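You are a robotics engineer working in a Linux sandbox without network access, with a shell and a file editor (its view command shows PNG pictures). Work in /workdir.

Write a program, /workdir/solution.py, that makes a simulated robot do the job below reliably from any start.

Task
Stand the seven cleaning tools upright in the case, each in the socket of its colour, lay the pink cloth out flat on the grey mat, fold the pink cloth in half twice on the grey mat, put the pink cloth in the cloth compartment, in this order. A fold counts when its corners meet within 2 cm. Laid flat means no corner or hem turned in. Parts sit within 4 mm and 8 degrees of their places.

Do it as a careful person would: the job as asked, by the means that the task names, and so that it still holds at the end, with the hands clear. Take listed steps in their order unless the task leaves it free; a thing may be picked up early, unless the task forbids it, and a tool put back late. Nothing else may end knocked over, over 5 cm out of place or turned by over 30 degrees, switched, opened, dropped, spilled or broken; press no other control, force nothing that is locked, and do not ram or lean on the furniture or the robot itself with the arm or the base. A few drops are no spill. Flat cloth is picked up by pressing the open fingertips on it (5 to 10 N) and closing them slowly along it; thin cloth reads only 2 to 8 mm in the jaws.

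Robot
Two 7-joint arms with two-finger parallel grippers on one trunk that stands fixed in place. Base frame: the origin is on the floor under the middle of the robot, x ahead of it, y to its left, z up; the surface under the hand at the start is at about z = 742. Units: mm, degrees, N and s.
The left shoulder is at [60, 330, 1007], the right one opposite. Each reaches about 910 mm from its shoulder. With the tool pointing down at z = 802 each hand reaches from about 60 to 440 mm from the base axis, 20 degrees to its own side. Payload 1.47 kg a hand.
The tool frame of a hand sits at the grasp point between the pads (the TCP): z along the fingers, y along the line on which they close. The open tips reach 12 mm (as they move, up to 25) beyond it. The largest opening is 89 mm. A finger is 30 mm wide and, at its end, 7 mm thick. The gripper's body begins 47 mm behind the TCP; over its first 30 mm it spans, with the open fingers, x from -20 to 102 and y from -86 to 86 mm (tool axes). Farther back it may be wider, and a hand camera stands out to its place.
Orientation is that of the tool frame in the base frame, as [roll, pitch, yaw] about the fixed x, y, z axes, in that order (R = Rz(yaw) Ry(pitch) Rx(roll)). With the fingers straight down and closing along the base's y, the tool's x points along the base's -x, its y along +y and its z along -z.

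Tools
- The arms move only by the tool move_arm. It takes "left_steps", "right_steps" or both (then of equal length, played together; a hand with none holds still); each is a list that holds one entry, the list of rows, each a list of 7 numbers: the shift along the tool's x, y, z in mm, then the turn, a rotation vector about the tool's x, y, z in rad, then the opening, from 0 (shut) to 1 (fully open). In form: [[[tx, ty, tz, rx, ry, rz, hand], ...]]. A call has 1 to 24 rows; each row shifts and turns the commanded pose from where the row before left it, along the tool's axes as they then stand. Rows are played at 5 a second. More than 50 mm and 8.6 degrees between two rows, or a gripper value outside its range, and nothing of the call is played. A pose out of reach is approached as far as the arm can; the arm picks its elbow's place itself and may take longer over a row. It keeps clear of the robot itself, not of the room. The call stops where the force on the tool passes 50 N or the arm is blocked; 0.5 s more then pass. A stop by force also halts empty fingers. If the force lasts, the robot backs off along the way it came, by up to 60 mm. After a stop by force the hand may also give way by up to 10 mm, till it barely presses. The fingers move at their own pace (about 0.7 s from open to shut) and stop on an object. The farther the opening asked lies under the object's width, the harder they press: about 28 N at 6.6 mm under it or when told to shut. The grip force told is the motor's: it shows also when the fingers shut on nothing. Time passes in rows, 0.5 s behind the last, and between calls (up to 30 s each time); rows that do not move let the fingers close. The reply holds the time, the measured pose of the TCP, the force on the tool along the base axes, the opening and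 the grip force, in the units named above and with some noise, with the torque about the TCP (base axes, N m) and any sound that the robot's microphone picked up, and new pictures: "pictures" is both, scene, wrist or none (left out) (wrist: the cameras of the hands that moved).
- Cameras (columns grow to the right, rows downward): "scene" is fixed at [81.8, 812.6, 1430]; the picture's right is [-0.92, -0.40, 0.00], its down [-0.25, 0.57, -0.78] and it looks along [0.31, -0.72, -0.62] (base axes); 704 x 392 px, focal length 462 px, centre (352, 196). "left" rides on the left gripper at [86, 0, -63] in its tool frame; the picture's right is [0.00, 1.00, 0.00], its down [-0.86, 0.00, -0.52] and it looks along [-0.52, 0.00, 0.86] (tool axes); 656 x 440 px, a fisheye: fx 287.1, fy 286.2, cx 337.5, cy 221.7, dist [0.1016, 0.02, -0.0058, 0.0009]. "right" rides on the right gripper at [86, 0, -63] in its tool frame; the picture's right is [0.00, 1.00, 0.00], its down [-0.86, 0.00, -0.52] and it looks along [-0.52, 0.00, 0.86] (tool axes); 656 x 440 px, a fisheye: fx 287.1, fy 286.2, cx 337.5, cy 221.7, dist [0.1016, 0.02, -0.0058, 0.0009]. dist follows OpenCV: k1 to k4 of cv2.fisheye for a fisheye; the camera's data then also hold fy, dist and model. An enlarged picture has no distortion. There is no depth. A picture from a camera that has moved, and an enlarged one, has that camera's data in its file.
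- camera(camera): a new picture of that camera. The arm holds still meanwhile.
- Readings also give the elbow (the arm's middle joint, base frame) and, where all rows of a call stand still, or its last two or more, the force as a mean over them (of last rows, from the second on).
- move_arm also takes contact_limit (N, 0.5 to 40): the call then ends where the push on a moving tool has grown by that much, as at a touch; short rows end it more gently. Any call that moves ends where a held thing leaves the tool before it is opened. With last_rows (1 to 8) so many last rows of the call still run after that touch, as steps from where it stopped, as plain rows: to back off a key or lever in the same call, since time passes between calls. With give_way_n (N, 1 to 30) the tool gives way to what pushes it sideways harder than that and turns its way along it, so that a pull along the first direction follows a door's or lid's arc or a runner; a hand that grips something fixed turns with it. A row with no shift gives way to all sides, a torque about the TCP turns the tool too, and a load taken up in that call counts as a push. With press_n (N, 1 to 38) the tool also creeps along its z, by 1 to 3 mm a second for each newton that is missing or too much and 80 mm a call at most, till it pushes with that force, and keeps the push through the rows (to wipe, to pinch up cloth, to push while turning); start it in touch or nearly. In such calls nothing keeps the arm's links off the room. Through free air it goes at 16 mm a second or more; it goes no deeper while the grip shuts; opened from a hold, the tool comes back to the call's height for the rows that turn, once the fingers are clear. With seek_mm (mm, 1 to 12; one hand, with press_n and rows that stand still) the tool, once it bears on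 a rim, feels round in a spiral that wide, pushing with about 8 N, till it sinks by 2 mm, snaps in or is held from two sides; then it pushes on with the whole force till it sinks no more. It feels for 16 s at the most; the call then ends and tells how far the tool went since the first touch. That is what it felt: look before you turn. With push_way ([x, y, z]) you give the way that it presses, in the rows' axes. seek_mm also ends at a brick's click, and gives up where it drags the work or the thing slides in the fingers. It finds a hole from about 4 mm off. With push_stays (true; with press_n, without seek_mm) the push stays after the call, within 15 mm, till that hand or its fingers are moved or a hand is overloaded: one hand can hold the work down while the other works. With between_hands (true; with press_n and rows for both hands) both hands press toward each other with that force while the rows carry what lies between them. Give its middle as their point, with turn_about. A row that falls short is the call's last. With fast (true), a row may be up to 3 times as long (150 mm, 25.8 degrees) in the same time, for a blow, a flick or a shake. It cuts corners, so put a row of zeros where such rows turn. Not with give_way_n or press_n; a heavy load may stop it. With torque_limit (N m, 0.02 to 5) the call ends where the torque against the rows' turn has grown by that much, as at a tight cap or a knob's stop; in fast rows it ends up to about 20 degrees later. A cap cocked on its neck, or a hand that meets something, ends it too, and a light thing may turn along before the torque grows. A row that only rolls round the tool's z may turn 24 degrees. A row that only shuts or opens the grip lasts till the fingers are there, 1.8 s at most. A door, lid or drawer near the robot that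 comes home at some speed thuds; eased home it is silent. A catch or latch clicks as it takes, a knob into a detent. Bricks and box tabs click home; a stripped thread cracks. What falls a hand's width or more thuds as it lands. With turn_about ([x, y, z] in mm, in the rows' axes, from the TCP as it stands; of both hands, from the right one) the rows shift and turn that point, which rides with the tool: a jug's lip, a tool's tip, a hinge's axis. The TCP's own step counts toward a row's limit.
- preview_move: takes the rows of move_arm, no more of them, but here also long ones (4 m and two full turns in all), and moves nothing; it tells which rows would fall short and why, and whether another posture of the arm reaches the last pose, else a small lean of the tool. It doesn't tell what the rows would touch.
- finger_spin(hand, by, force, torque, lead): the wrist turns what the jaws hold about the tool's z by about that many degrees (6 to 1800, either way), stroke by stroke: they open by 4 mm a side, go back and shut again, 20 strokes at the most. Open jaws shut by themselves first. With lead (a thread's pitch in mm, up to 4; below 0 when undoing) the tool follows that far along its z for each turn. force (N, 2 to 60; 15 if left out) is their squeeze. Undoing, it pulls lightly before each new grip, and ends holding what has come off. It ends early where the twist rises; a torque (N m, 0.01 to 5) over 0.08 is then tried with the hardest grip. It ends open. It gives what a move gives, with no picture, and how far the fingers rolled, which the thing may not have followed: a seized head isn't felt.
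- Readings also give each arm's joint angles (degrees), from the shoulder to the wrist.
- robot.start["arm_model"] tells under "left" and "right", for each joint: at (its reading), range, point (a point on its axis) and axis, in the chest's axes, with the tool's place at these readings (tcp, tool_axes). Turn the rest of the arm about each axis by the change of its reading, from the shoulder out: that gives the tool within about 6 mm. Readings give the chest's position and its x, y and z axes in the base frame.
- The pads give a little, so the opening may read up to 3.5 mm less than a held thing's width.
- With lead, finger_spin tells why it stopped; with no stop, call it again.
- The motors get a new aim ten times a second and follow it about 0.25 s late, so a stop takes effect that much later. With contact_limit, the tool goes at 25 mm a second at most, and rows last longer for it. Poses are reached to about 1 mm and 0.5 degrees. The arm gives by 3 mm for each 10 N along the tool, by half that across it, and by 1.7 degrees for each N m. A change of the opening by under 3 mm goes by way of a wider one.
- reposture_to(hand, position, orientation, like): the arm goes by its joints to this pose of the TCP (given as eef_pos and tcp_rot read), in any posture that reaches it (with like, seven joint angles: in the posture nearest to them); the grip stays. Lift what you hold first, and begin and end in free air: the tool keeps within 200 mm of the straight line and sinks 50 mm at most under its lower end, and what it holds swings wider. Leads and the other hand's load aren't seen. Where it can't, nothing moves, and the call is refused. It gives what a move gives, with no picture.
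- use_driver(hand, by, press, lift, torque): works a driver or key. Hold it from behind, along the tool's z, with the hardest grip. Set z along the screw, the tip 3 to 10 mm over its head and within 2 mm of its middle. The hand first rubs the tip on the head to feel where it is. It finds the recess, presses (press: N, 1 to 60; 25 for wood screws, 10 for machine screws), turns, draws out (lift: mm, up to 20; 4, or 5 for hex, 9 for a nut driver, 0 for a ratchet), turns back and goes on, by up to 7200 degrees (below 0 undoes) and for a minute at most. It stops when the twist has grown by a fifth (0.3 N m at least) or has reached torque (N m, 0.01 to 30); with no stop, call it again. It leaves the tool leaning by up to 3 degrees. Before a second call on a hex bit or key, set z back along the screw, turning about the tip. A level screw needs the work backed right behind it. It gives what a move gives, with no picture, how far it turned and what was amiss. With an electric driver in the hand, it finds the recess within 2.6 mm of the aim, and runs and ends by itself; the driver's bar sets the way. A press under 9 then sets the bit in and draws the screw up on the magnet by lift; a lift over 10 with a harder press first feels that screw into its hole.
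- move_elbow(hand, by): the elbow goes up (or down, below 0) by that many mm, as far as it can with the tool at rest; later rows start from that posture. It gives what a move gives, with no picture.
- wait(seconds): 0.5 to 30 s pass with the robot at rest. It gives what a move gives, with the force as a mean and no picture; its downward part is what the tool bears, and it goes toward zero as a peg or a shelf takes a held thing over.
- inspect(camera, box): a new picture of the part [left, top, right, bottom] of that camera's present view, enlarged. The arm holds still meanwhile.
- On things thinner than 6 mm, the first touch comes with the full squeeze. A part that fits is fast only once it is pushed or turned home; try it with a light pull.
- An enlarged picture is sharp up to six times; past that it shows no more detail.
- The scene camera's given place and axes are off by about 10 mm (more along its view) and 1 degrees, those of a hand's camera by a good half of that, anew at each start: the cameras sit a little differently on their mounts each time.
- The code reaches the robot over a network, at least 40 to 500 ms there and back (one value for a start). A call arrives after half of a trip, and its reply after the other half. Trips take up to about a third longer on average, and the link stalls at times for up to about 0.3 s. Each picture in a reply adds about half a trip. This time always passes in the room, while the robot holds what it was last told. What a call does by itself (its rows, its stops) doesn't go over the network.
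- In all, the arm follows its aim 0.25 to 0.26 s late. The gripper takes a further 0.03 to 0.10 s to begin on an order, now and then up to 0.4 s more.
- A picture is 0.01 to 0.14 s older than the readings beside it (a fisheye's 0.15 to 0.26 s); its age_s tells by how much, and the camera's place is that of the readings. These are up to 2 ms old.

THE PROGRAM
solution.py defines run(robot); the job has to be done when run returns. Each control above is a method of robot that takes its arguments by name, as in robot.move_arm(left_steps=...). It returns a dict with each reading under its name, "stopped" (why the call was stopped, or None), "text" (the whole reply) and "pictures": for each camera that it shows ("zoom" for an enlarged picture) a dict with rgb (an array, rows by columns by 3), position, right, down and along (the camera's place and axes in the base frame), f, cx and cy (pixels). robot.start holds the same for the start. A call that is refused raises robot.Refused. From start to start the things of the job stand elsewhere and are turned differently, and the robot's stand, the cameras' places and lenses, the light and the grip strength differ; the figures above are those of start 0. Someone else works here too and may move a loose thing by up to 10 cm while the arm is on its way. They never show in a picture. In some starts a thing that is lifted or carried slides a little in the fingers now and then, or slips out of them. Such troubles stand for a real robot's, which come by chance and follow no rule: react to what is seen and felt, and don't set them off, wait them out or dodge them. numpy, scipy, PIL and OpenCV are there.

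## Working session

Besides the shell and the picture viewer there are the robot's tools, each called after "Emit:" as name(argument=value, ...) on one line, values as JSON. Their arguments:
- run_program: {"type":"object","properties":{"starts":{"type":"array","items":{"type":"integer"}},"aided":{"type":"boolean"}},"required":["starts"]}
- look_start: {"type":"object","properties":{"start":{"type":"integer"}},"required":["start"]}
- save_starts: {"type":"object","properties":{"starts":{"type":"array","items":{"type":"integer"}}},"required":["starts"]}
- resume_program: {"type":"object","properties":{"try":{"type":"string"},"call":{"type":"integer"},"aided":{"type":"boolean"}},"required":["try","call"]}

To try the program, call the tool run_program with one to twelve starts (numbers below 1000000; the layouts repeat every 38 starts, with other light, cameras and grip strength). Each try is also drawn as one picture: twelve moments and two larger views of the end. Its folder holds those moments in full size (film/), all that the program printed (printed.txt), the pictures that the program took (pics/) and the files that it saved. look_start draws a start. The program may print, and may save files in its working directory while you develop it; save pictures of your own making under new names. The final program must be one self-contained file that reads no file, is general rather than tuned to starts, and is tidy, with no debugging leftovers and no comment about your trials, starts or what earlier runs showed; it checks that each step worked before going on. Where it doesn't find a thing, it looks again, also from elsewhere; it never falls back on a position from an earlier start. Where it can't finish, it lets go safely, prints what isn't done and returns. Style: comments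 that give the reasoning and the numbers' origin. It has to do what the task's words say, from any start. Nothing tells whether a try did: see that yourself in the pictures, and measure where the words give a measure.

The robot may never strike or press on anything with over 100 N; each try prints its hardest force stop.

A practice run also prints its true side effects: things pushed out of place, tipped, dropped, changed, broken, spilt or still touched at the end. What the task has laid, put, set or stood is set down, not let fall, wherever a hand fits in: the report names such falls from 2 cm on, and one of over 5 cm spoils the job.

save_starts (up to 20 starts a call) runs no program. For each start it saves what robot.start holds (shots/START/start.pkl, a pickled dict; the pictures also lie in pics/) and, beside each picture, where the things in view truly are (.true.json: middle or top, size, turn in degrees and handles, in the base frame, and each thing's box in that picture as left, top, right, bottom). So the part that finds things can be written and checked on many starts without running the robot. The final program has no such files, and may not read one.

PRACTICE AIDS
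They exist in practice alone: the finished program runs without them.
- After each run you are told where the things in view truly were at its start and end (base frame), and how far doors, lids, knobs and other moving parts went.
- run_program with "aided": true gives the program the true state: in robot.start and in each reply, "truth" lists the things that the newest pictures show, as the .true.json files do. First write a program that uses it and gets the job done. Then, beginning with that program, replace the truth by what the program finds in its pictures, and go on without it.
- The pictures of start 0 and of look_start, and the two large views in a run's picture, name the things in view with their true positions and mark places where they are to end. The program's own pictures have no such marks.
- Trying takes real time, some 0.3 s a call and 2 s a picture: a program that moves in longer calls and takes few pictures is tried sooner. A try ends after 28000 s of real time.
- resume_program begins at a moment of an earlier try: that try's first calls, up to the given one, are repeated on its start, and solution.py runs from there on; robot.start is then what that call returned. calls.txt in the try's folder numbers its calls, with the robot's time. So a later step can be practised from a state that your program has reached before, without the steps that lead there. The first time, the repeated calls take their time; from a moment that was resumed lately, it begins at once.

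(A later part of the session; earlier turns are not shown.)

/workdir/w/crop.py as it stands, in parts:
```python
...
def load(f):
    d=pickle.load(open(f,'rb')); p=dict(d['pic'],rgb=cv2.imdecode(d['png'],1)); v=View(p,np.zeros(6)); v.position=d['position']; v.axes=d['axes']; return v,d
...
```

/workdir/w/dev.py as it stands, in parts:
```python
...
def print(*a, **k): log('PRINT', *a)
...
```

```bash
cd /workdir; cat src/35_site.py src/40_tools.py
```

```text
# ------------------------------------------------------------------------------------------
# What stands where, and how much room a hand has among it
# ------------------------------------------------------------------------------------------
def finger_reach(gap):
    """How far the fingertips lie beyond the TCP; they swing back as they open."""
    return float(np.interp(gap, [0, 15, 30, 45, 60, 75, 89], [24.3, 25.2, 24.9, 23.4, 21, 17.2, 12.3]))


def corner_drop(tilt):
    """How far a fingertip's corner lies under its middle when the hand is tilted edgeways."""
    return 15 * abs(np.sin(np.radians(tilt)))


@lru_cache
def hand_points(hand, gap):
    """Points on the outside of the hand, in the tool's axes, from boxes round its parts."""
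    pad, end, knuckle = gap / 2, finger_reach(gap), 52 + 0.38 * gap
    finger = [(-15, 15, pad, pad + 7, end - 15, end), (-15, 15, pad, pad + 13, end - 52, end - 15),
              (-9, 9, pad, pad + 23, end - 52, end - 28), (-10, 10, pad, (pad + 23 + knuckle) / 2, end - 60, end - 45),
              (-10, 10, pad, knuckle, end - 85, end - 58)]
    boxes = [(box, 5) for box in finger] + [((a, b, -d, -c, e, f), 5) for a, b, c, d, e, f in finger]
    x, y, z = hand.camera_at
    boxes += [((-27, 27, -52, 52, -90, -47), 9), ((-56, 45, -50, 50, -290, -75), 20),
              ((x - 14, x + 28, y - 15, y + 15, z - 34, z + 10), 9), ((30, x, -6, 6, -115, z - 15), 12)]
    points = []
    for box, pitch in boxes:
        low, high = np.array(box[::2], float), np.array(box[1::2], float)
        lines = [np.linspace(a, b, int((b - a) / pitch) + 2) for a, b in zip(low, high)]
        solid = np.stack(np.meshgrid(*lines), axis=-1).reshape(-1, 3)
        points.append(solid[np.any((solid == low) | (solid == high), axis=1)])
    return np.concatenate(points)


class Site:
    """The latest knowledge of the table."""

    def __init__(self, rig):
        self.rig = rig
        self.case = self.mat = None
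        self.tools = {}

    def socket(self, kind):
        """The tool as it is to stand."""
        return Tool(kind, at_height(self.case.to_base(kind.socket), CASE_FLOOR), UP)

    def packed(self, kind):
        tool = self.tools.get(kind)
        return tool is not None and tool.upright and length(tool.foot - self.socket(kind).foot) < 4

    def on_table(self, points, margin=0.0):
        local = self.mat.to_local(points)
        return np.all((local > TABLE_FROM_MAT[0] + margin) & (local < TABLE_FROM_MAT[1] - margin), axis=-1)

    def ground(self, points):
        """The height of what a thing would rest on at these places."""
        def within(local, size):
            return np.all(np.abs(local) < size / 2, axis=-1)

        in_case = self.case.to_local(points)
        return np.select([within(in_case - COMPARTMENT_AT, COMPARTMENT_SIZE), within(in_case, CASE_SIZE),
                          within(self.mat.to_local(points), MAT_SIZE)], [CASE_FLOOR, CASE_TOP, MAT_Z], TABLE_Z)

    def case_distance(self, points):
        local = self.case.to_local(points)
        hollow = np.abs(local - COMPARTMENT_AT).max(axis=1) - COMPARTMENT_SIZE / 2
        solid = outside(*(np.abs(local) - CASE_SIZE / 2).T, points[:, 2] - CASE_TOP)
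        return np.maximum(solid, np.minimum(-hollow, points[:, 2] - CASE_FLOOR))

    def fixed_clearance(self, points):
        """The least distance of these points from the table, the wall and the case."""
        wall = TABLE_FROM_MAT[1, 0] - self.mat.to_local(points)[:, 0].max()
        return min(points[:, 2].min() - TABLE_Z, wall, self.case_distance(points).min())

    def tool_clearance(self, points, ignore=None):
        return min((tool.distance(points).min() for tool in self.tools.values() if tool.kind is not ignore),
                   default=np.inf)

    def clearance(self, points):
        return min(self.fixed_clearance(points), self.tool_clearance(points))

    def travel(self, hand, goal, gap=None, load=()):
        """Up, across and down, high enough to pass everything by 15 mm, also with the points
        of a load. The way across curves round the shoulder, where the arm can't go."""
        start = hand.pose
        points = np.concatenate([hand_points(hand, max(hand.gap, gap or 0)), start.to_local(np.reshape(load, (-1, 3)))])
        for height in min(start.tcp[2], goal.tcp[2]) + np.arange(0, 190, 10):
            ends = [[hand.heading(pose.tcp), length((pose.tcp - hand.shoulder)[:2]), max(pose.tcp[2], height),
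                     wrap(pose.yaw, hand.heading(pose.tcp)), *pose.lean] for pose in (start, goal)]
            path = [Pose(at_height(hand.shoulder[:2] + radius * toward(heading), z), yaw, np.array(lean))
                    for heading, radius, z, yaw, *lean in np.linspace(*ends, 31)]
            if all(self.clearance(pose.to_base(points)) > 15 for pose in path):
                break
        self.rig.move(hand.to(path[0], stride=25))
        self.rig.move(*(hand.to(pose, gap) for pose in path[10::10]), hand.to(goal, stride=30))

    def look_down(self, hand, place, distance=400, slant=0):
        self.rig.move(hand.to(hand.view_pose(at_height(place, TABLE_Z), distance, slant), OPEN))
        self.rig.settle()
        return hand.look()

    def search(self, hand, spot, name):
        """Looks at the table from one place after another on this hand's side."""
        for x, y in ((540, 220), (680, 300), (440, 150), (600, 60), (600, 450)):
            view = self.look_down(hand, (x, 80 + y * hand.side))
            found = spot(view)
            if found:
                return found
        raise Setback(f"the {name} was not found")

    def balance_white(self, hand):
        """The table round the case is neutral, so its colour is that of the light and camera."""
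        view = hand.look()
        points = at_height(self.case.middle + 230 * toward(np.arange(0, 360, 2)), TABLE_Z)
        colours = np.stack([view.sample(channel, points) for channel in cv2.split(view.picture["rgb"])], axis=1)
        colours = colours[view.shows(points) & (colours.max(axis=1) < 250)].astype(float)
        if len(colours) > 10:
            light = colours[colours.min(axis=1) >= np.median(colours.min(axis=1))]
            hand.white = np.clip(np.median(light / light.mean(axis=1, keepdims=True), axis=0), 0.85, 1.15)

    def calibrate(self, hand, views, doubt):
        """The given camera poses are off by more than the sockets' play. Seen from several
        sides and distances, the rings fix both the camera's true mount and the case."""
        sightings = []
        for distance, slant, twist in views:
            field = socket_field(self.case)
            self.rig.move(hand.to(hand.view_pose(field.mean(axis=0), distance, slant, twist, above=8)))
            self.rig.settle()
            if not sightings:
                self.balance_white(hand)
            view = hand.look_closely(field)
            rings = ring_middles(view, self.case)
            if len(rings) >= 3:
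                sightings.append((view.picture, list(rings), view.project(at_height(list(rings.values()), CASE_TOP))))
        if len(sightings) < len(views) - 1:
            raise Setback("the rings were not seen well enough to calibrate")
        mount, case, errors = fit_mount(sightings, self.case, doubt)
        if errors.max() > 2:
            raise Setback("the views of the rings disagree")
        hand.mount = mount
        return case

    def survey(self):
        rig, left, right = self.rig, self.rig.left, self.rig.right
        rig.rest(right)
        rig.rest(left)
        self.case = self.search(left, spot_case, "case")
        self.case = self.calibrate(left, ((380, 0, 0), (280, 0, 90), (220, -20, 0), (280, 0, -90), (330, 20, -20)), 30)
        rig.rest(left)
        self.calibrate(right, ((440, 15, 0), (400, 15, 70), (340, 0, 0), (400, 15, -70)), 1)
        self.mat = self.search(right, spot_mat, "mat")
        rig.rest(right)

    def follow_case(self, view):
        """Updates the case from the rings in a picture; tells whether they were about there."""
        rings = ring_middles(view, self.case)
        while rings:
            local, seen = np.array([kind.socket for kind in rings], float), np.array(list(rings.values()))
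            # One or two rings can only confirm the case's place and trim it a little.
            shift = np.clip((seen - self.case.to_base(local)).mean(axis=0), -3, 3)
            case = fit_frame(local, seen) if len(rings) > 2 else Frame(self.case.middle + shift, self.case.turn)
            errors = length(case.to_base(local) - seen)
            if errors.max() < 0.8:
                packed = [kind for kind in KINDS if self.packed(kind)]
                self.case = case
                self.tools.update({kind: self.socket(kind) for kind in packed})
                return True
            del rings[list(rings)[np.argmax(errors)]]
        return False

    def spot_tool(self, kind, views, least=0.35):
        """The tool as it best explains these pictures: packed, standing or lying. Or None."""
        matches = [colour_match(view.rgb, kind) for view in views]

        def best_two(scores):
            """A true place looks right from two sides, even if it is hidden from others."""
            return np.tensordot([0.4, 0.6], np.sort(scores, axis=0)[-2:], 1)

        def rated(foot, axis, lowest=0.0):
            foot, axis = (array.reshape(-1, 3) for array in np.broadcast_arrays(foot, axis))
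            if not len(foot):
                return 0, None
            scores = best_two([Tool(kind, foot, axis).likeness(*seen, lowest) for seen in zip(views, matches)])
            return scores.max(), Tool(kind, foot[np.argmax(scores)], axis[np.argmax(scores)])

        def coloured(points):
            return points[best_two([view.sample(match, points) for view, match in zip(views, matches)]) > 0.5]

        places = level_grid(self.mat.to_base(TABLE_FROM_MAT.mean(axis=0)), 480, 0, 3.0).reshape(-1, 3)
        places = places[self.on_table(places, -30)]
        places[:, 2] = self.ground(places)
        level = at_height(toward(np.arange(0, 360, 12)), 0)
        low = 0.35 * kind.body      # under the label's white letters
        packed = rated(self.socket(kind).foot + level_grid(np.zeros(2), 2, 0, 2.0), UP, CASE_TOP - CASE_FLOOR)
        standing = rated(coloured(places + low * UP) - low * UP, UP)
        lying = rated(coloured(places + kind.radius * UP)[:, None] - low * level, level)
        # The more freedom a guess has, the better it has to fit.
        score, tool = max((1.5 * packed[0], self.socket(kind)), standing, (lying[0] - 0.1, lying[1]),
                          key=lambda entry: entry[0])
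        return tool if score > least else None

    def find_tools(self):
        """Looks the table over until all the tools are found, from more places if need be."""
        hand, views = self.rig.left, []
        self.rig.rest(self.rig.right)
        self.rig.rest(hand)
        for places in (((-20, 580), (-90, 430), (-20, 280), (-90, 130)), ((60, -40), (160, 250), (160, 500))):
            views += [self.look_down(hand, self.mat.to_base(place), slant=-12) for place in places]
            if not self.follow_case(min(views, key=lambda view: length(view.position[:2] - self.case.middle))):
                self.case = self.search(hand, spot_case, "case")
            found = {kind: self.spot_tool(kind, views) for kind in KINDS}
            self.tools = {kind: tool for kind, tool in found.items() if tool}
            if all(found.values()):
                return

    def check_neighbours(self, view, tool):
        """Makes sure that no other tool has been put near this one since the table was seen."""
        for kind, known in self.tools.items():
            if kind is not tool.kind and not self.packed(kind) and length(known.foot - tool.foot) < 220:
                seen = self.spot_tool(kind, [view, view], 0.7)
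                if seen and seen.upright and length(seen.foot - known.foot) > 20 and refit_tool(view, seen):
                    raise Setback(f"the {kind.name} has been moved")


# ------------------------------------------------------------------------------------------
# Packing the tools
# ------------------------------------------------------------------------------------------
SOCKET_DEPTH = CASE_TOP - CASE_FLOOR
SIDE_ROOM = 5.0     # between each open finger and the tool; neighbours stand from 18 mm away
GOOD_CLEARANCE = 4.0


@dataclass(frozen=True)
class Grip:
    """A way to hold a tool: the fingertips at a height on it, and the hand tilted from its axis
    toward the camera's side, about the line on which the fingers close."""
    hand: Hand
    kind: Kind
    tilt: float
    height: float

    @classmethod
    def for_packing(cls, hand, kind, tilt):
        """With 22 mm of the pads on the tool, as long as that leaves 5 mm over the case."""
        return cls(hand, kind, tilt, max(kind.shoulder - 22, SOCKET_DEPTH + 5 + corner_drop(tilt)))

    @property
    def gap(self):
        return 2 * (self.kind.radius + SIDE_ROOM)

    def pose(self, tool, yaw):
        """The hand's pose on the upright tool."""
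        return Pose.putting(TIP, tool.at(self.height), yaw, self.tilt * toward(yaw))


class Packer:
    """Takes the tools to their sockets."""

    def __init__(self, site):
        self.site, self.rig = site, site.rig
        self.loads = {}     # for a hand that holds a tool: the tool and the hand's pose as taken

    # -------------------------------------------------------------------------- planning
    def room(self, hand, pose, points, kind):
        """The hand's clearance at a pose on a tool, if it can get there and lift from there.
        The fingers are meant to come close to case and table, so 2 mm are enough for those."""
        if not (hand.reaches(pose) and hand.reaches(pose + 120 * UP)):
            return -np.inf
        points = pose.to_base(points)
        fixed = self.site.fixed_clearance(points)
        return min(self.site.tool_clearance(points, kind), fixed if fixed < 2 else np.inf)

    def best_yaw(self, grip, tool):
        """The clearance and yaw of the roomiest way round that an upright tool can be held."""
        points, options = hand_points(grip.hand, grip.gap), []
        for twist in range(-112, 113, 7):
            yaw = grip.hand.heading(tool.foot) + twist
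            room = self.room(grip.hand, grip.pose(tool, yaw), points, tool.kind)
            options.append((min(room, 14) - abs(twist) / 60, room, yaw))
        return max(options)[1:]

    def choose_grip(self, tool):
        """The straightest grip with room and reach both at the tool and at its socket (or else
        the roomiest), and its clearance."""
        options = []
        for tilt, hand in itertools.product((0, 10, 20, -10, 30, -20, 38, 46), self.rig.hands):
            grip = Grip.for_packing(hand, tool.kind, tilt)
            options.append((grip, min(self.best_yaw(grip, at)[0] for at in (tool, self.site.socket(tool.kind)))))
            if options[-1][1] >= GOOD_CLEARANCE:
                break
        return max(options, key=lambda option: option[1])

    def choose_order(self, kinds):
        """The usual order; but a hand that has to lean out over the near sockets to reach the
        far ones must fill those first."""
        site, known = self.site, self.site.tools

        def tightest(order):
            site.tools, rooms = dict(known), [GOOD_CLEARANCE]
            for kind in order:
                rooms += [self.choose_grip(known[kind])[1]] if known[kind].upright else []
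                site.tools[kind] = site.socket(kind)
            site.tools = known
            return min(rooms)

        def lateness(kind, weight):
            return KINDS.index(kind) - weight * length(site.socket(kind).foot - self.rig.left.shoulder)

        if tightest(kinds) >= GOOD_CLEARANCE:
            return kinds
        return max((sorted(kinds, key=lambda kind: lateness(kind, weight)) for weight in (0, 0.03, 0.1, 1)), key=tightest)

    def free_places(self, kind):
        """Places on the bare table with 40 mm of room round them, the roomiest first."""
        site = self.site
        places = level_grid(site.mat.to_base(TABLE_FROM_MAT.mean(axis=0)), 400, TABLE_Z, 40).reshape(-1, 3)
        places = places[site.on_table(places, 60) & (site.ground(places) == TABLE_Z)]
        rooms = np.array([min(site.tool_clearance(place[None], kind), site.case_distance(place[None])[0],
                              site.mat.to_local(place)[1] - MAT_SIZE[1] / 2) for place in places])
        return [places[index] for index in np.argsort(-rooms) if rooms[index] > 40 + kind.radius]

    def grips_on_lying(self, tool, leans):
        """Each (grip, pose) with room on a lying tool. The fingers lean toward its foot by one
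        of the given angles, with the camera toward its top (side 1) or toward its foot (-1)."""
        kind = tool.kind
        for (side, lean), share, hand in itertools.product(leans, (0.7, 0.5), self.rig.hands):
            grip = Grip(hand, kind, side * (90 - lean), share * kind.shoulder)
            fingers = -np.sin(np.radians(lean)) * tool.axis - np.cos(np.radians(lean)) * UP
            past_axis = (kind.radius - 3 - corner_drop(lean)) / -fingers[2]
            pose = Pose.putting(TIP, tool.at(grip.height) + past_axis * fingers,
                                bearing(side * tool.axis), -lean * tool.axis[:2])
            if self.room(hand, pose, hand_points(hand, grip.gap), kind) > 2:
                yield grip, pose

    # -------------------------------------------------------------------------- moving
    def descend(self, hand, pose, heights):
        """Comes down on a pose in stages, each of which takes out what the last one missed.
        Going on downward keeps the play in the joints to one side."""
        for height in heights:
            self.rig.move(hand.to(pose + height * UP, stride=12))

    def held(self, hand):
        tool, pose = self.loads[hand]
        return tool.carried(pose, hand.pose)

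    def take(self, grip, pose):
        """Takes a tool at about that pose. Someone may have moved it, or put another beside it,
        so the hand looks again from just above and feels its way down."""
        site, rig, hand, kind = self.site, self.rig, grip.hand, grip.kind
        rig.rest(rig.other(hand))
        expected = site.tools[kind]
        over = expected.hull()[:, 2].max() + 20 + corner_drop(length(pose.lean)) - pose.to_base(TIP)[2]
        site.travel(hand, pose + over * UP, grip.gap)
        rig.settle()
        site.check_neighbours(hand.look(), expected)
        tool = refit_tool(hand.look_closely(expected.hull(30)), expected)
        if tool is None:
            raise Setback(f"the {kind.name} is no longer where it was")
        pose = pose.moved_with(expected.frame, tool.frame)
        self.descend(hand, pose, (over - 8, over - 14))
        if rig.move(hand.to(pose, stride=4), contact_limit=4) and hand.pose.tcp[2] > pose.tcp[2] + 4:
            raise Setback(f"the fingers met something on their way to the {kind.name}")
        rig.move(hand.to(gap=2 * kind.radius - 8, rows=2), hand.to(rows=2))
        if abs(hand.gap - 2 * kind.radius) > 4:
            raise Setback(f"the {kind.name} is not between the fingers")
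        self.loads[hand] = tool.carried(pose, hand.pose), hand.pose
        del site.tools[kind]

    def release(self, hand):
        tool, gap = self.held(hand), hand.gap + 2 * SIDE_ROOM
        del self.loads[hand]
        self.rig.move(hand.to(gap=gap), hand.to(rows=2))
        self.rig.move(hand.to(hand.pose + (tool.hull()[:, 2].max() + 30 - hand.tip[2]) * UP, stride=12))

    def set_down(self, hand, pose):
        """Lowers a held tool until it bears on what is under it, and lets go."""
        self.site.travel(hand, pose + 25 * UP, load=self.held(hand).hull())
        self.rig.move(hand.to(pose + -10 * UP, stride=2), contact_limit=3)
        self.release(hand)

    def insert(self, grip):
        site, rig, hand, kind = self.site, self.rig, grip.hand, grip.kind
        yaw = self.best_yaw(grip, site.socket(kind))[1]
        site.travel(hand, grip.pose(site.socket(kind), yaw) + (SOCKET_DEPTH + 30) * UP, load=self.held(hand).hull())
        # Seen from the same place, rings and tool share the camera's errors, which so cancel.
        rig.settle()
        if not site.follow_case(hand.look_closely(socket_field(site.case))):
            raise Setback("the case is no longer where it was")
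        tool = refit_held(hand.look_closely(self.held(hand).hull(20)), self.held(hand), hand.pose)
        if tool is None:
            raise Setback(f"the {kind.name} has shifted too far in the fingers")
        axis = tool.axis @ hand.pose.axes
        tilt = np.degrees(np.arctan2(axis[0], -axis[2]))
        home = Pose.putting(hand.pose.to_local(tool.foot), site.socket(kind).foot, yaw, tilt * toward(yaw))
        self.descend(hand, home + SOCKET_DEPTH * UP, (20, 12, 6))
        rig.move(hand.to(home + -8 * UP, stride=2), contact_limit=4)
        if hand.pose.tcp[2] - home.tcp[2] > 6:      # it bears on the rim or binds
            rig.move(hand.to(rows=3), press_n=8, seek_mm=4, push_way=(-UP @ hand.pose.axes).tolist())
        log('inserted', kind.name, hand.pose.tcp - home.tcp)
        if hand.pose.tcp[2] - home.tcp[2] > SOCKET_DEPTH / 2:
            raise Setback(f"the {kind.name} did not go into its socket")
        self.release(hand)
        site.tools[kind] = site.socket(kind)

    def stand_up(self, tool):
        """Stands a fallen tool on a free place. The hand can't go level so near the table, so
        it takes the tool at a slant and makes the quarter turn through the vertical. Where
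        there is no room for that, the tool is first laid where there is."""
        kind, slants = tool.kind, ((1, 28), (-1, 45))
        places = self.free_places(kind)
        for (grip, pose), place in itertools.product(self.grips_on_lying(tool, slants), places):
            room, yaw = self.best_yaw(grip, Tool(kind, place, UP))
            if room > 3 * GOOD_CLEARANCE:
                self.take(grip, pose)
                foot = grip.hand.pose.to_local(self.held(grip.hand).foot)
                return self.set_down(grip.hand, Pose.putting(foot, place, yaw, grip.tilt * toward(yaw)))
        steep = list(itertools.product((1, -1), (0, 20, -20)))
        for (grip, pose), place, turn in itertools.product(self.grips_on_lying(tool, steep), places, range(0, 360, 45)):
            axis = at_height(toward(turn), 0)
            laid = Tool(kind, place + kind.radius * UP - kind.height / 2 * axis, axis)
            goal = pose.moved_with(tool.frame, laid.frame) + (laid.foot[2] - tool.foot[2]) * UP
            if (self.room(grip.hand, goal, hand_points(grip.hand, grip.gap), kind) > GOOD_CLEARANCE
                    and any(self.grips_on_lying(laid, slants))):
                self.take(grip, pose)
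                return self.set_down(grip.hand, goal)
        raise Setback(f"there is no way to stand the {kind.name} up")

    def let_go(self):
        """Puts back what a hand still holds, and takes the hands clear."""
        for hand in self.rig.hands:
            if hand in self.loads and hand.gap > hand.asked_gap + 3:
                self.set_down(hand, self.loads[hand][1])
            self.loads.pop(hand, None)
            if hand.tip[2] < TABLE_Z + 120:
                self.rig.move(hand.to(gap=max(hand.gap + 6, hand.asked_gap)), hand.to(hand.pose + 60 * UP, stride=12))
            self.rig.rest(hand)

    def step(self):
        """Looks the table over and packs what is loose. Tells whether all was packed already."""
        site = self.site
        site.find_tools()
        loose = [kind for kind in KINDS if kind in site.tools and not site.packed(kind)]
        if not loose and len(site.tools) < len(KINDS):
            raise Setback("not found: " + ", ".join(kind.name for kind in KINDS if kind not in site.tools))
        for kind in self.choose_order(loose):
            tool = site.tools[kind]
            if not tool.upright:
                self.stand_up(tool)
                break
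            grip, room = self.choose_grip(tool)
            if room <= 0:
                raise Setback(f"there is no room to pack the {kind.name}")
            self.take(grip, grip.pose(tool, self.best_yaw(grip, tool)[1]))
            self.insert(grip)
        return not loose
```

```bash
cd /workdir; cat w/dev.py w/exp3.py w/res.py w/cfg.py w/mkcfg.py w/build.sh w/cs.sh w/film.sh w/lib6.py w/t9.py w/t8.py
```

```text
# ---- development hooks (not part of the final program)
import builtins, time as _time, traceback, pickle, json as _json
np.set_printoptions(precision=1, suppress=True, linewidth=250)
_log = open('log.txt', 'w'); TRUTH = {}; _N = [0]; _T0 = _time.time(); _SIM=[0]
def log(*a): builtins.print('[%d %.0fs]' % (_N[0], _SIM[0]), *[round(float(v),2) if isinstance(v,(float,np.floating)) else v for v in a], file=_log, flush=True)
def print(*a, **k): log('PRINT', *a)
class Spy:
    def __init__(s, robot):
        s._r = robot; s.Refused = robot.Refused; s.start = dict(robot.start); s._note(robot.start)
        if s.start.get('time_s') != 0.0:
            s.start = dict(s.wait(seconds=0.5)); s.start['pictures'] = {c: s.camera(camera=c)['pictures'][c] for c in ('left', 'right')}
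    def _note(s, r):
        for t in r.get('truth') or []: TRUTH[t['name']] = t
        _SIM[0] = r.get('time_s', _SIM[0])
    def __getattr__(s, name):
        def call(**kw):
            t = _time.time(); r = getattr(s._r, name)(**kw); _N[0] += 1; s._note(r)
            if name in ('move_arm', 'reposture_to', 'move_elbow'):
                hs = [h for h in ('left', 'right') if h + '_steps' in kw or kw.get('hand') == h]
                log('  .', name[-5:], len(kw.get(hs[0] + '_steps', [[]])[0]), {k: v for k, v in kw.items() if 'steps' not in k and name == 'move_arm'} or '', '%.0fr' % (_time.time() - t),
                    *['%s %s F%s g%.1f/%.0f J%s' % (h[0].upper(), np.array(r[h + '_eef_pos']), np.array(r[h + '_force']), r[h + '_finger_gap'], r[h + '_grasp_force'], np.round(r[h + '_joint angles']).astype(int)) for h in hs], r['text'].split('time_s')[0].strip()[:260].replace('\n', ' '), (r['stopped'] or '')[:110])
            return r
        return call
def ctruth():
    t = TRUTH.get('pink cloth'); return np.array(t['own_corners']) if t else np.zeros((0, 3))
_seen = Outline.seen.__func__
def _draw(o):
    view, middle, half, z, n, C = o._dev; pitch = half / 250
    im = view.resample(view.rgb, level_grid(middle, half, z, pitch)); im = np.ascontiguousarray((255 * np.clip(im / 255,0,1) ** .75).astype('u1').transpose(1, 0, 2)[::-1, ::-1, ::-1])
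    px = lambda p: tuple(np.rint(250 - (np.array(p)[:2] - middle[:2])[::-1] / pitch).astype(int).tolist())
    for p, h in zip(o.points[::8], o.heights[::8]):
        if h > 3: cv2.circle(im, px(p), 2, (255, 100, 0) if h < 11 else (0, 0, 255), -1)
    for i, c in enumerate(C):
        p = px(view.on_level(view.project(c), z)); cv2.circle(im, p, 7, (0, 255, 255), 1); cv2.putText(im, str(i) + ('^%d' % (c[2] - 742) if c[2] > 746 else ''), (p[0] - 20, p[1] - 9), 0, .7, (0, 255, 255), 2)
    for c in o.corners:
        if c.promise > .03: cv2.circle(im, px(c.at), 2, (0, 255, 0), -1); cv2.putText(im, '%d' % (100 * c.promise), px(c.at + 25 * pitch * c.sides.sum(0)), 0, .7, (0, 255, 0), 2)
    del o.__dict__['corners']
    for p in getattr(o, '_marks', []):
        for y in (-20, 20): cv2.line(im, px(p.to_base([-15, y, 24])), px(p.to_base([15, y, 24])), (255, 255, 255), 2)
    cv2.imwrite('%s%04d.png' % ('o' if half > 150 else 'c', n), im)
def _seen2(cls, view, middle, half, z=MAT_Z):
    o = _seen(cls, view, middle, half, z)
    if half > 400 or o is None: return o
    o._dev = view, middle, half, z, _N[0], ctruth(); _draw(o)
    pickle.dump(dict(pic={k: v for k, v in view.picture.items() if k != 'rgb'}, png=cv2.imencode('.png', view.picture['rgb'])[1], position=view.position, axes=view.axes, middle=middle, half=half, z=z, truth=ctruth(), open=TRUTH.get('pink cloth', {}).get('lies_open')), open('o%04d.pkl' % _N[0], 'wb'))
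    if half > 150: log('outline area', o.share, 'open', TRUTH.get('pink cloth', {}).get('lies_open'), 'top', TRUTH.get('pink cloth', {}).get('top_z'), 'truth', ctruth().astype(int).tolist())
    return o
Outline.seen = classmethod(_seen2)
_fit_mount = fit_mount
def fit_mount(s, c, d):
    r = _fit_mount(s, c, d); log('mount', np.round(r[0], 2).tolist(), r[1].middle, r[1].turn, 'err', np.round(r[2], 2).tolist(), [len(x[1]) for x in s]); return r
def _hook(obj, name, after):
    f = getattr(obj, name) if not isinstance(obj, dict) else obj[name]
    def g(*a, **k):
        r = f(*a, **k); after(r, *a, **k); return r
    if isinstance(obj, dict): obj[name] = g
    else: setattr(obj, name, g)
def terr(t): return None if t is None else str((t.at(t.kind.height / 2) - TRUTH[t.kind.name]["centre"]) if t.kind.name in TRUTH else t.foot) + ("" if t.upright else "LYING" + str(t.axis))
_hook(Site, 'spot_tool', lambda r, s, k, v, *a: a or log('  spot', k.name, len(v), terr(r)))
_hook(Site, 'follow_case', lambda r, s, v: log('  case', r, len(ring_middles(v, s.case)), s.case.middle, s.case.turn))
_hook(globals(), 'refit_tool', lambda r, v, t: log('  refit', t.kind.name, r and r.foot - t.foot, terr(r)))
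_hook(globals(), 'refit_held', lambda r, v, t, p: log('  held', t.kind.name, r and (r.foot - t.foot) @ p.axes))
_hook(Packer, 'choose_grip', lambda g, s, t: None)

def _pre(obj, name, before):
    f = getattr(obj, name)
    def g(*a, **k): before(*a, **k); return f(*a, **k)
    setattr(obj, name, g)
_pre(Packer, 'take', lambda s, g, p: log('grip', g.kind.name, g.hand.name[0], g.tilt))
def shot(v, tag='t'): cv2.imwrite('%s%04d.png' % (tag, _N[0]), np.asarray(v.picture['rgb'])[..., ::-1])
def tipshot(hand): hand.rig.settle(); shot(hand.look_closely(hand.pose.to_base(TIP + np.array([[0, -55, -30], [30, 75, 45]]))))
def sceneshot(site, pts):
    rig=site.rig
    if not hasattr(site,'sv'): site.sv=View(rig.robot.camera(camera='scene')['pictures']['scene'],np.zeros(6))
    p=np.clip(site.sv.project(pts),0,site.sv.size-1); shot(View(rig.robot.inspect(camera='scene',box=[int(v) for v in (*p.min(0),*p.max(0))])['pictures']['zoom'],np.zeros(6)),'s')
def _after_pinch(r, s, poses, *a, **k):
    for h in poses:
        tipshot(h); log('pinched', h.name[0], h.gap, 'corner', min((h.pose.to_local(c) - TIP for c in ctruth()), key=length, default=None))
def _mark(s, hold, o, *a):
    o._marks = list(hold.poses.values()); _draw(o)
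def cspread():
    C = ctruth(); return sorted(int(length(a - b)) for a, b in itertools.combinations(C, 2) if length(a - b) < 120), (C[:, 2] - 742).tolist()
_hook(Handler, 'pinch', _after_pinch)
_pre(Handler, 'hover', _mark)
_hook(Outline, 'measure_heights', lambda r, o, *a: _draw(o))
_hook(Handler, 'stretch', lambda r, s, h, *a: log('taut', *[length(np.subtract(*(p.to_base(TIP) for p in x.poses.values()))) for x in (h, r)]))
import sys
def _hang(s, hold, goal, path):
    T=np.array([h.tip for h in hold.poses]); sceneshot(s.site, np.r_[T+[90,90,40],T-[90,90,-40],at_height(T+[90,90,0],742),at_height(T-[90,90,0],742)])
_pre(Handler,'lay',_hang)
_pre(Folder,'unpinch',lambda s,hold,goal:[tipshot(h) for h in hold.poses])
def _limit(s,*a):
    if _SIM[0]>LIMIT: raise TimeoutError
_pre(Folder,'open_up',_limit); _pre(Folder,'draw_out',_limit); _pre(Folder,'lay_by_end',_limit)
def run(robot):
    rig=Rig(Spy(robot)); site=Site(rig); L,R=rig.hands
    try:
        site.survey(); f=Folder(site); log('MAT',site.mat.middle,site.mat.turn)
        for i in range(2):
            try:
                o=f.spread(); log('FLAT',cspread())
                t=f.fold_once(o); o=f.look(heights=False); log('ONCE',cspread(),o.sides,o.missing)
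                t=f.fold_again(o,t); o=f.look(heights=False); log('TWICE',cspread(),o.sides,o.missing); break
            except Setback as e:
                log('SETBACK',e); f.let_go()
    except TimeoutError: log('TIME')
    except Exception:
        log(traceback.format_exc()); rig.robot.wait(seconds=1); rig.robot.camera(camera='scene')
LIMIT=260
def resumed(robot, mounts, mat, case):
    rig=Rig(Spy(robot)); site=Site(rig)
    for h,m in zip(rig.hands,mounts): h.mount=np.array(m)
    site.mat=Frame(np.array(mat,float),0); site.case=Frame(np.array(case[:2],float),case[2]); site.tools={k:site.socket(k) for k in KINDS}
    return site
CFG=([[4.54, 6.58, 8.82, -0.1, 0.39, -0.55], [1.63, 9.32, -6.6, 0.14, 0.82, -0.37]], [560.0, -155.0], [618.0, 244.0, -94.0])
"""mkcfg.py RUN_startS -> w/cfg.py with the mounts, mat and case of that run (for resume experiments)"""
import sys,re; sys.path.insert(0,'/workdir/w'); from tab import truth
r=sys.argv[1]; T=truth(int(r.split('start')[1])%38); C=T['black kit case']
m=[eval(x) for x in re.findall(r'\] mount (\[[^]]*\])',open(f'/workdir/runs/{r}/log.txt').read())][:2]
open('/workdir/w/cfg.py','w').write('CFG=%r\n'%((m,T.get('grey mat',{'top':[660,-255]})['top'][:2],C['centre'][:2]+[C['yaw']]),))
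#!/bin/bash
# build.sh            -> final solution.py ; build.sh dev [files] -> with logging hooks
cd /workdir; cat src/*.py > w/sol.py
if [ -z "$1" ]; then cp w/sol.py solution.py; else shift; cat w/sol.py w/dev.py "$@" > solution.py; fi
python3 w/names.py
#!/bin/bash
cd /workdir; W=${W:-220} w/sum.sh $1 "$2" | sed -E 's/nearest corner \(tool axes from tip\)//g; s/np.float64//g; s/array//g; s/([0-9]\.[0-9]{2})[0-9]+/\1/g; s/\.0([],])/\1/g; s/ +/ /g; s/ [0-9]+s\]/]/g; s/\[ /[/g; s/ \]/]/g; s/left/L/g; s/right/R/g; s/, /,/g'
#!/bin/bash
# film.sh cols width kinds runglob... -> w/a.png of saved o/c/t pictures in order
cd /workdir; c=$1; w=$2; k=$3; shift 3; python3 w/mont.py $c $w $(for r in "$@"; do for d in runs/$r; do ls $d/[$k]0*.png | awk -F/ '{print substr($NF,2) " " $0}' | sort | cut -d' ' -f2 | tail -${T:-999}; done; done)
def grab(site, specs, gap, press=8, flat=0, stay=0.0, pic=True):
    """specs: hand -> (middle, closing bearing (inward), yaw)"""
    rig=site.rig; P={}
    for h,(p,u,yaw) in specs.items():
        P[h]=Pose.putting(TIP,at_height(p,MAT_Z+abs(np.sin(np.radians(flat)))*(gap/2+7)),yaw,flat*toward(u))
    def legs(rise=None,on=0,**k): return dict(it for h,p in P.items() for it in h.to(None if rise is None else p+at_height(on*toward(specs[h][1]),rise),**k).items())
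    for h in P: site.travel(h,P[h]+50*UP,gap)
    rig.move(legs(15,stride=20)); rig.move(legs(3,stride=10)); rig.move(legs(rows=4),press_n=press)
    P={h:h.pose for h in P}
    rig.move(legs(0,stay*gap/2+0.01,gap=0,rows=8),legs(rows=2),press_n=press)
    P={h:h.pose for h in P}
    rig.move(legs(10,stride=5),legs(30,stride=15))
    for h in P:
        if pic: rig.settle(); shot(h.look_closely(h.pose.to_base(TIP + np.array([[0, -55, -30], [85, 75, 35]]))))
        log('P',h.name[0],'g',h.gap,'drift',h.tip[:2]-specs[h][0])
    return P
def both(rig,f): return dict(it for h in rig.hands for it in f(h).items())
def drape(site,q):
    rig=site.rig; L,R=rig.hands; u=bearing(q[1]+q[2]-q[0]-q[3]); side=toward(u+90)
    grab(site,{L:(q[2:].mean(0)-11*side,u,u+90),R:(q[:2].mean(0)+11*side,u,u-90)},40)
    w=length(L.tip-R.tip); m=site.mat.to_local((L.tip+R.tip)/2)
    def at(x,z,turn=0,y=0,lean=0,out=0,**k): return both(rig,lambda h:h.to(h.tip_pose(at_height(site.mat.to_base(np.array([x,y])+h.side*(w/2+out)*toward(turn+90)),MAT_Z+z),turn+90*h.side,np.array([lean,0.])),**k))
    rig.move(at(m[0],140,u,m[1],stride=20),at(50,140,stride=20),at(50,140,rows=3)); sceneshot(site); log('hang',ctruth().tolist(),[h.reading('force') for h in rig.hands])
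    rig.move(at(30,120,stride=15),at(-20,85,stride=15),at(-80,25,lean=25,stride=15),at(-95,10,lean=35,stride=10)); sceneshot(site); log('laid',ctruth().tolist())
    rig.move(at(-95,16,lean=35,gap=20,rows=3),at(-110,40,lean=35,stride=10),at(-110,130))
def flip(site,q,short=34):
    global C0
    rig=site.rig; R=rig.right; C0=ctruth(); l,r=q[2:].mean(0),q[:2].mean(0); u=bearing(l-r); specs={R:(r,u,u-90)}
    P=edge_pinch(site,specs,34,42,7,10); arc(site,specs,P,{R:l},short,20,0,30)
def stow2(site,start,way,size,bite=36,gap=50,flat=7,side=0):
        rig, hand = site.rig, site.rig.left; y0=wrap(way+90,hand.heading(start),180)
        middle = site.case.to_base(COMPARTMENT_AT); options = []; free=size-25
        for trail in site.case.turn + np.arange(0, 360, 90):
            yaw = y0 + trail - way
            path = [hand.tip_pose(at_height(middle + along * toward(trail)+side*toward(trail+90), CASE_FLOOR + height), yaw)
                    for along, height in ((size / 2-5, free + 40), (size / 2-5, free+10), (size / 2 - 45, free - 25), (40 - size / 2, 30), (25 - size / 2, 12))]
            room = min(site.clearance(pose.to_base(hand_points(hand, 30))) for pose in path)
            options.append((min(room, 8) - length(path[-1].lean) / 20 - abs(wrap(yaw - hand.heading(middle))) / 60, trail, path))
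        _, trail, path = max(options, key=lambda option: option[0])
        start=start+side*toward(way+90); grab(site,{hand:(start+(bite-gap/2)*toward(way),way,y0)},gap,10,flat,0.7); m=start+size/2*toward(way)
        rig.move(hand.to(hand.tip_pose(at_height(m, MAT_Z + size), y0), stride=20), hand.to(hand.tip_pose(at_height(m, 1020), y0), stride=25))
        sceneshot(site,hand.tip+np.array([[-110,0,-170],[110,0,50]])); log('hang',[(hand.pose.to_local(c)-TIP) for c in ctruth()])
        rig.move(hand.to(hand.tip_pose(at_height(path[0].to_base(TIP), 1020), path[0].yaw), stride=25), hand.to(path[0], stride=25), hand.to(rows=3))
        rig.move(*(hand.to(pose, stride=15) for pose in path[1:]))
        rig.move(hand.to(gap=30, rows=3))
        rig.move(hand.to(hand.pose + 40 * UP, stride=10), hand.to(hand.pose + 130 * UP))
        m=at_height(middle,CASE_FLOOR); rig.move(hand.to(hand.view_pose(m,330),OPEN)); rig.settle(); Outline.seen(hand.look_closely(level_grid(m,110,750,110)),m,160); log('STOWED',ctruth().tolist(),TRUTH['pink cloth']['top_z'])
from t8 import *
import sol
def go(s):
    site=dry(s); f=Folder(site); M=site.mat.to_base; out=[]; rig=site.rig
    sol.log=lambda *a: out.append(' '.join('%.1f'%v if isinstance(v,float) else str(np.round(v).astype(int)) if isinstance(v,list) else str(v) for v in a)) if a[0][:4]=='fold' else None
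    sol.Outline.still_in=lambda *a: True; sol.Hand.look=sol.Hand.look_closely=lambda *a: None
    G=[]; lay=f.lay
    def lay2(h,g,p): G.append(g); out.append('@%s/%d'%(np.round(g.middle-site.mat.middle).astype(int),wrap(g.turn))); lay(h,g,p); out.append(str([np.round(x.pose.lean).astype(int).tolist() for x in h.poses]))
    f.lay=lay2
    def seen(*a): out.append('clr%d'%arm_clearance({h:h.pose for h in rig.hands},89)); return poly(G[-1].to_base([(60,-70),(150,-80),(230,0),(150,80),(60,70)]))
    sol.Outline.seen=seen
    def look(*a,**k):
        A=G[-1].to_local(rig.right.tip)+(20,30); B=A+270*toward(-45); return poly(G[-1].to_base([B,A,B+200*toward(-135)]))
    f.look=look
    t=time.time()
    try:
        f.open_up(poly(M([(-80,-60),(20,-90),(90,-30),(70,100),(-30,85)]))); rig.rest(rig.left)
        if not f.lay_by_end(poly(G[-1].to_base([(185,-135),(185,135),(-10,135),(-60,0),(-10,-135)]))): out.append('NOEND')
        rig.rest(rig.left)
        tr=f.fold_once(poly(G[-1].to_base(SHEET))); rig.rest(rig.left)
        f.fold_again(poly(G[-1].to_base(rectangle(-12,123,135))),tr)
    except Setback as e: out.append('SETBACK %s'%e)
    print(s,site.mat.middle,*out,'sim %d cpu %d'%(rig.robot.n,time.time()-t))
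for s in map(int,sys.argv[1:]): go(s)
# dry run of the cloth motions with a kinematic fake robot
from t4 import *
class Dry:
    def __init__(s,start): s.start=start; s.r=dict(start); s.n=0
    def move_arm(s,**k):
        for h,side in (('left',1),('right',-1)):
            for row in k.get(h+'_steps',[[]])[0][:4 if k.get('contact_limit')==2 else 99]:
                assert length(np.array(row[:3]))<50.01 and np.degrees(length(np.array(row[3:6])))<8.61,row
                R=Rotation.from_euler('xyz',s.r[h+'_tcp_rot'],degrees=True)
                s.r[h+'_eef_pos']=s.r[h+'_eef_pos']+R.apply(row[:3]); s.r[h+'_tcp_rot']=(R*Rotation.from_rotvec(row[3:6])).as_euler('xyz',degrees=True); s.r[h+'_finger_gap']=max(2.4,89*row[6]); s.r[h+'_joint angles']=EASY_POSTURE
        s.n+=len(next(iter(k.values()))[0])*.2+.5
        s.r['stopped']='as much as was asked' if k.get('contact_limit')==2 else None; return s.r
    def __getattr__(s,n): return lambda **k: s.r
def dry(s):
    site=fake(s); site.tools={k:site.socket(k) for k in KINDS}; site.rig.robot=Dry(site.rig.robot.start)
    for h in site.rig.hands: site.rig.rest(h)
    return site
def poly(P): return Outline(np.concatenate([np.linspace(a,b,int(length(b-a)*2),endpoint=False) for a,b in zip(P,np.roll(P,-1,0))]))
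if __name__=='__main__':
  for s in (0,1,11,16):
    site=dry(s); f=Folder(site); M=site.mat.to_base
    outs=iter([poly(M([(-60,-60),(60,-60),(60,60),(-60,60)])),poly(M([(-165,140),(40,-125),(140,-115),(130,-20)])),poly(M([(-140,140),(-140,-140),(140,-140),(140,140)]))])
    f.look=lambda *a: next(outs); import sol; sol.log=print; t=time.time()
    f.spread(); print(s,site.rig.robot.n,time.time()-t)
```

```bash
cd /workdir; awk -F'[][ ]' '$2>=140' runs/034_start7/log.txt | sed -E 's/J\[[^]]*\]//g; s/ +/ /g' | cut -c1-230 | grep -v elbow | tail -52; python3 -c "
import json;d=json.load(open('shots/7/pics/000_scene.true.json'));print([t for t in (d if isinstance(d,list) else d['things']) if 'cloth' in t['name']])"; nproc
```

```text
[140 279s] . e_arm 19 4r R [ 569.9 -281.8 837. ] F[-1.1 0. 0.4] g40.5/0 
[141 280s] . e_arm 1 1r L [ 360.3 500. 1030. ] F[0.3 0.4 0.8] g88.6/0 
[142 284s] . e_arm 16 3r L [546.3 -4.6 839. ] F[-0.1 -0.6 -0.2] g39.9/0 
[145 288s] . e_arm 4 2r L [549.8 -20.9 783.7] F[0. 0.5 0. ] g39.9/0 R [ 569.6 -265.4 781.5] F[ 0.1 1.4 -0.2] g40.5/0 
[146 289s] . e_arm 2 1r L [550.1 -21.5 772.9] F[ 0.5 0.1 -0.1] g39.9/0 R [ 570.5 -266.7 770.5] F[0.5 0.6 0.4] g40.5/0 
[147 292s] . e_arm 5 {'press_n': 8.0} 7r L [552.6 -24.6 769.2] F[0.7 0.5 4.9] g39.6/0 R [ 572.1 -266.9 768.1] F[0. 0.9 7.1] g36.8/2 
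[148 300s] . e_arm 10 {'press_n': 8.0} 28r L [549.9 -24.5 770.1] F[-0.9 0. 9.4] g8.2/17 R [ 567.6 -267.4 768.3] F[-3.4 0.2 7.2] g2.7/7 
[149 302s] . e_arm 4 6r L [548.6 -21.3 792.5] F[-0.6 -0.3 0.5] g3.2/7 R [ 565.4 -267.7 794.6] F[-0.1 -0.1 0.6] g2.7/6 
[151 304s] pinched l 3.2 corner [ -28.8 -103. 12. ]
[153 306s] pinched r 2.7 corner [ 4.6 -119.5 22.2]
[154 310s] . e_arm 15 13r L [ 413. -169.1 908.4] F[-0.3 1.1 -0.2] g3.2/7 R [ 628.3 -292.5 906.4] F[-0.2 -0.4 0.4] g2.7/6 
[156 312s] . e_arm 4 4r L [ 412.9 -170.6 908.3] F[ 0.2 -1.1 -0.7] g3.2/7 R [ 627.4 -292.4 906.5] F[0.5 0.2 0.1] g2.7/6 
[157 318s] . e_arm 19 17r L [492.9 -32.7 775.3] F[ 1.1 -0.6 1. ] g3.2/7 R [ 697.7 -157.5 771.9] F[-0.1 -0.1 -0.1] g2.7/6 
[160 324s] . e_arm 8 6r L [497.3 -17.6 892.4] F[-0.4 -0.1 0.5] g19.6/0 R [ 695.9 -146.4 894.8] F[-0.9 -0.1 1.2] g19.9/0 
[161 325s] . e_arm 2 1r L [497.4 -15. 949.3] F[0.4 0. 0. ] g19.6/0 
[162 329s] . e_arm 12 3r L [ 361.6 497.4 1028.2] F[-1.4 -0.2 -0.5] g88.2/0 
[163 332s] . e_arm 10 2r R [ 493.5 -175.8 1080.2] F[ 1. -0.4 -0.4] g89.0/0 
[166 334s] outline area 0.52 open 0.51 top 758.0 truth [[640, -277, 743], [422, -116, 743], [411, -136, 743], [645, -281, 743]]
[166 334s] ONCE ([6, 22], [1.0, 1.0, 1.0, 1.0]) [139.8 276.7 132.9 284.4] [3.9 2.1 2.7 6.9]
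[166 334s] fold2 1.7 -211.37 -180.0 [np.float64(12.0), np.float64(20.0)]
[167 337s] . e_arm 1 1r R [ 493.5 -175.9 1080.1] F[ 0. -0.7 -0.2] g89.0/0 
[168 342s] . e_arm 22 3r R [ 522.6 -212.7 840.2] F[ 0.7 -0.1 0. ] g39.3/0 
[169 344s] . e_arm 1 1r L [ 361.5 497.2 1028.5] F[-0.4 0.2 0.6] g88.2/0 
[170 348s] . e_arm 17 2r L [598.8 -91.4 841.7] F[ 1. -0.6 0.2] g39.5/0 
[173 352s] . e_arm 4 2r R [ 537.7 -188.7 784.4] F[-0.3 0.9 0. ] g39.3/0 
[174 353s] . e_arm 1 1r R [ 539.5 -188.4 775.5] F[-1. -1.1 0.6] g39.3/0 
[175 355s] . e_arm 5 {'press_n': 4} 4r R [ 539.8 -186.8 771.8] F[-1.7 -1.9 5. ] g39.9/0 
[176 358s] . e_arm 7 {'press_n': 4} 6r R [ 548.1 -172.2 771.7] F[ 0.2 -0.8 1.5] g39.9/0 
[177 359s] . e_arm 3 4r R [ 548.7 -172.8 801.3] F[-0.7 0.5 0. ] g39.6/0 
[178 361s] . e_arm 4 2r L [ 585.4 -108.4 784.3] F[ 0.1 -0.6 -0.7] g39.5/0 R [ 532. -200.1 783.9] F[ 0.5 0.3 -0.8] g39.6/0 
[179 362s] . e_arm 2 3r L [ 589.6 -107.3 772.7] F[-0.2 -0.9 0.9] g39.5/0 R [ 530.5 -199.3 774.4] F[ 0. -0.5 0.8] g39.6/0 
[180 364s] . e_arm 5 {'press_n': 8.0} 6r L [ 589.8 -109. 769.8] F[-2.3 3.2 8.2] g40.4/2 R [ 532.5 -198.7 771.1] F[-1.8 -2.3 5.4] g40.3/2 
[181 373s] . e_arm 10 {'press_n': 8.0} 43r L [ 587.6 -108.2 770.9] F[-1. -0.1 8. ] g4.7/6 R [ 532.4 -196.8 771.6] F[ 0.3 0.4 10.6] g3.4/22 
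[182 375s] . e_arm 4 9r L [ 586.2 -107.3 794.1] F[ 0.4 -0.3 -0.3] g2.5/2 R [ 528.7 -198.1 794.4] F[ 0.9 0.2 -0.2] g2.8/22 
[184 376s] pinched l 2.5 corner [-107.3 110.6 50.4]
[186 378s] pinched r 2.8 corner [ 35.9 -108.1 16.9]
[187 383s] . e_arm 15 20r L [441.3 -69.9 908.8] F[-0.8 -0.9 0. ] g2.5/2 R [ 441.1 -178.8 908.9] F[0.2 1.8 0.8] g2.6/22 
[189 385s] . e_arm 4 8r L [440.8 -72.8 908.7] F[ 0.5 -0.8 0.2] g2.5/3 R [ 440.8 -180.9 910.1] F[ 0.1 0.8 -0.6] g2.6/21 
[190 390s] . e_arm 19 23r L [593.2 -69.5 775.9] F[-0.2 0.6 1.2] g4.4/6 R [ 598.7 -180. 776.3] F[-0.4 0.5 -0.4] g2.6/22 
[192 394s] . e_arm 8 6r L [605.1 -58.3 894.2] F[ 0.3 0.3 -1.2] g20.2/0 R [ 618.1 -193.4 888.1] F[ 0.1 0.1 -0.2] g19.7/0 
[193 395s] . e_arm 2 1r L [606.5 -57. 952.7] F[-0.3 -0.6 -0.6] g20.2/0 
[194 399s] . e_arm 13 2r L [ 356. 498.3 1027.5] F[0.2 0.1 0. ] g88.6/0 
[195 404s] . e_arm 19 5r R [ 488.5 -172.8 1085.3] F[-0.1 0.3 -1. ] g89.1/0 
[198 405s] outline area 0.27 open 0.25 top 772.0 truth [[474, -202, 746], [454, -190, 743], [461, -196, 744], [487, -191, 743]]
[198 405s] TWICE ([9, 14, 17, 23, 26, 33], [4.0, 1.0, 2.0, 1.0]) [140.4 133.1 140.2 146.4] [9.8 0.1 3.2 1.7]
[{'name': 'pink cloth', 'centre': [587.0, -113.0, 760.0], 'corners': [[494.0, -69.0, 757.0], [587.0, -211.0, 743.0], [703.0, -101.0, 758.0], [652.0, -12.0, 743.0]], 'top_z': 796.0, 'own_corners': [[494.0, -69.0, 757.0], [564.0, -99.0, 743.0], [570.0, -166.0, 765.0], [652.0, -12.0, 743.0]], 'lies_open': 0.32, 'box': [210, 164, 300, 219]}, {'name': 'cloth compartment', 'top': [615.0, 189.0, 746.0], 'size': [180.0, 180.0], 'yaw': -94.0}]
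2
```

```bash
cd /workdir; ls runs/034_start7/ | tr '\n' ' '; d=runs/034_start7; python3 w/mont.py 3 520 $d/t0151.png $d/t0153.png $d/o0166.png $d/t0184.png $d/t0186.png $d/o0198.png; cat w/mont.py w/crop.py
```

```text
calls.txt film film.png log.txt o0044.pkl o0044.png o0075.pkl o0075.png o0097.pkl o0097.png o0129.pkl o0129.png o0166.pkl o0166.png o0198.pkl o0198.png pics printed.txt s0070.png s0090.png s0112.png s0155.png s0188.png solution.py t0065.png t0086.png t0108.png t0116.png t0118.png t0151.png t0153.png t0184.png t0186.png """mont.py cols width spec...   spec = file | rundir:kind:slice (kind may be empty); writes w/a.png"""
import sys,glob,os
from PIL import Image, ImageDraw
def mont(files,out,cols=3,w=656,hmax=None):
    ims=[Image.open(f).convert('RGB') for f in files]
    hmax=hmax or w
    def fit(im):
        k=min(w/im.size[0],hmax/im.size[1]); return im.resize((int(im.size[0]*k),int(im.size[1]*k)),Image.LANCZOS)
    ims=[fit(i) for i in ims]
    rows=[ims[i:i+cols] for i in range(0,len(ims),cols)]
    H=[max(i.size[1] for i in r) for r in rows]
    M=Image.new('RGB',(max(sum(i.size[0] for i in r) for r in rows),sum(H)));d=ImageDraw.Draw(M)
    for i,im in enumerate(ims):
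        x,y=sum(j.size[0] for j in rows[i//cols][:i%cols]),sum(H[:i//cols]); M.paste(im,(x,y)); d.text((x+3,y+3),files[i].replace('pics/','').replace('runs/','')[:-4],fill=(255,255,0))
    M.save(out)
def expand(s):
    if ':' not in s: return [s]
    d,k,sl=s.split(':',2)
    fs=sorted(f for f in glob.glob(f'runs/{d}/pics/*{k}.png') if '/000_' not in f)
    if ',' in sl or (sl and ':' not in sl): return [fs[int(i)] for i in sl.split(',') if i]
    return fs[slice(*[int(v) if v else None for v in sl.split(':')])] if sl else fs
if __name__=='__main__':
    if os.path.exists('w/a.png'): os.remove('w/a.png')
    mont([f for s in sys.argv[3:] for f in expand(s)],'w/a.png',int(sys.argv[1]),int(sys.argv[2]))
"""crop.py out half pkl:corner ... close-ups round true corners"""
import sys,pickle,cv2,numpy as np; sys.path.insert(0,'/workdir/w')
from sol import *
def load(f):
    d=pickle.load(open(f,'rb')); p=dict(d['pic'],rgb=cv2.imdecode(d['png'],1)); v=View(p,np.zeros(6)); v.position=d['position']; v.axes=d['axes']; return v,d
if __name__=='__main__':
    ims=[]
    for s in sys.argv[1:]:
        v,d=load('runs/'+s+'.pkl')
        for c in d['truth']:
            im=v.resample(v.rgb,level_grid(c,45,c[2],0.36)); im=np.ascontiguousarray((255*(im/255)**.7).astype('u1').transpose(1,0,2)[::-1,::-1,::-1]); cv2.circle(im,(125,125),3,(0,255,255),1); cv2.putText(im,'%s z%d'%(s[9:],c[2]),(2,14),0,.45,(0,255,255)); ims.append(im)
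    while len(ims)%8: ims.append(ims[0]*0)
    cv2.imwrite('w/a.png',np.vstack([np.hstack(ims[i:i+8]) for i in range(0,len(ims),8)]))
```

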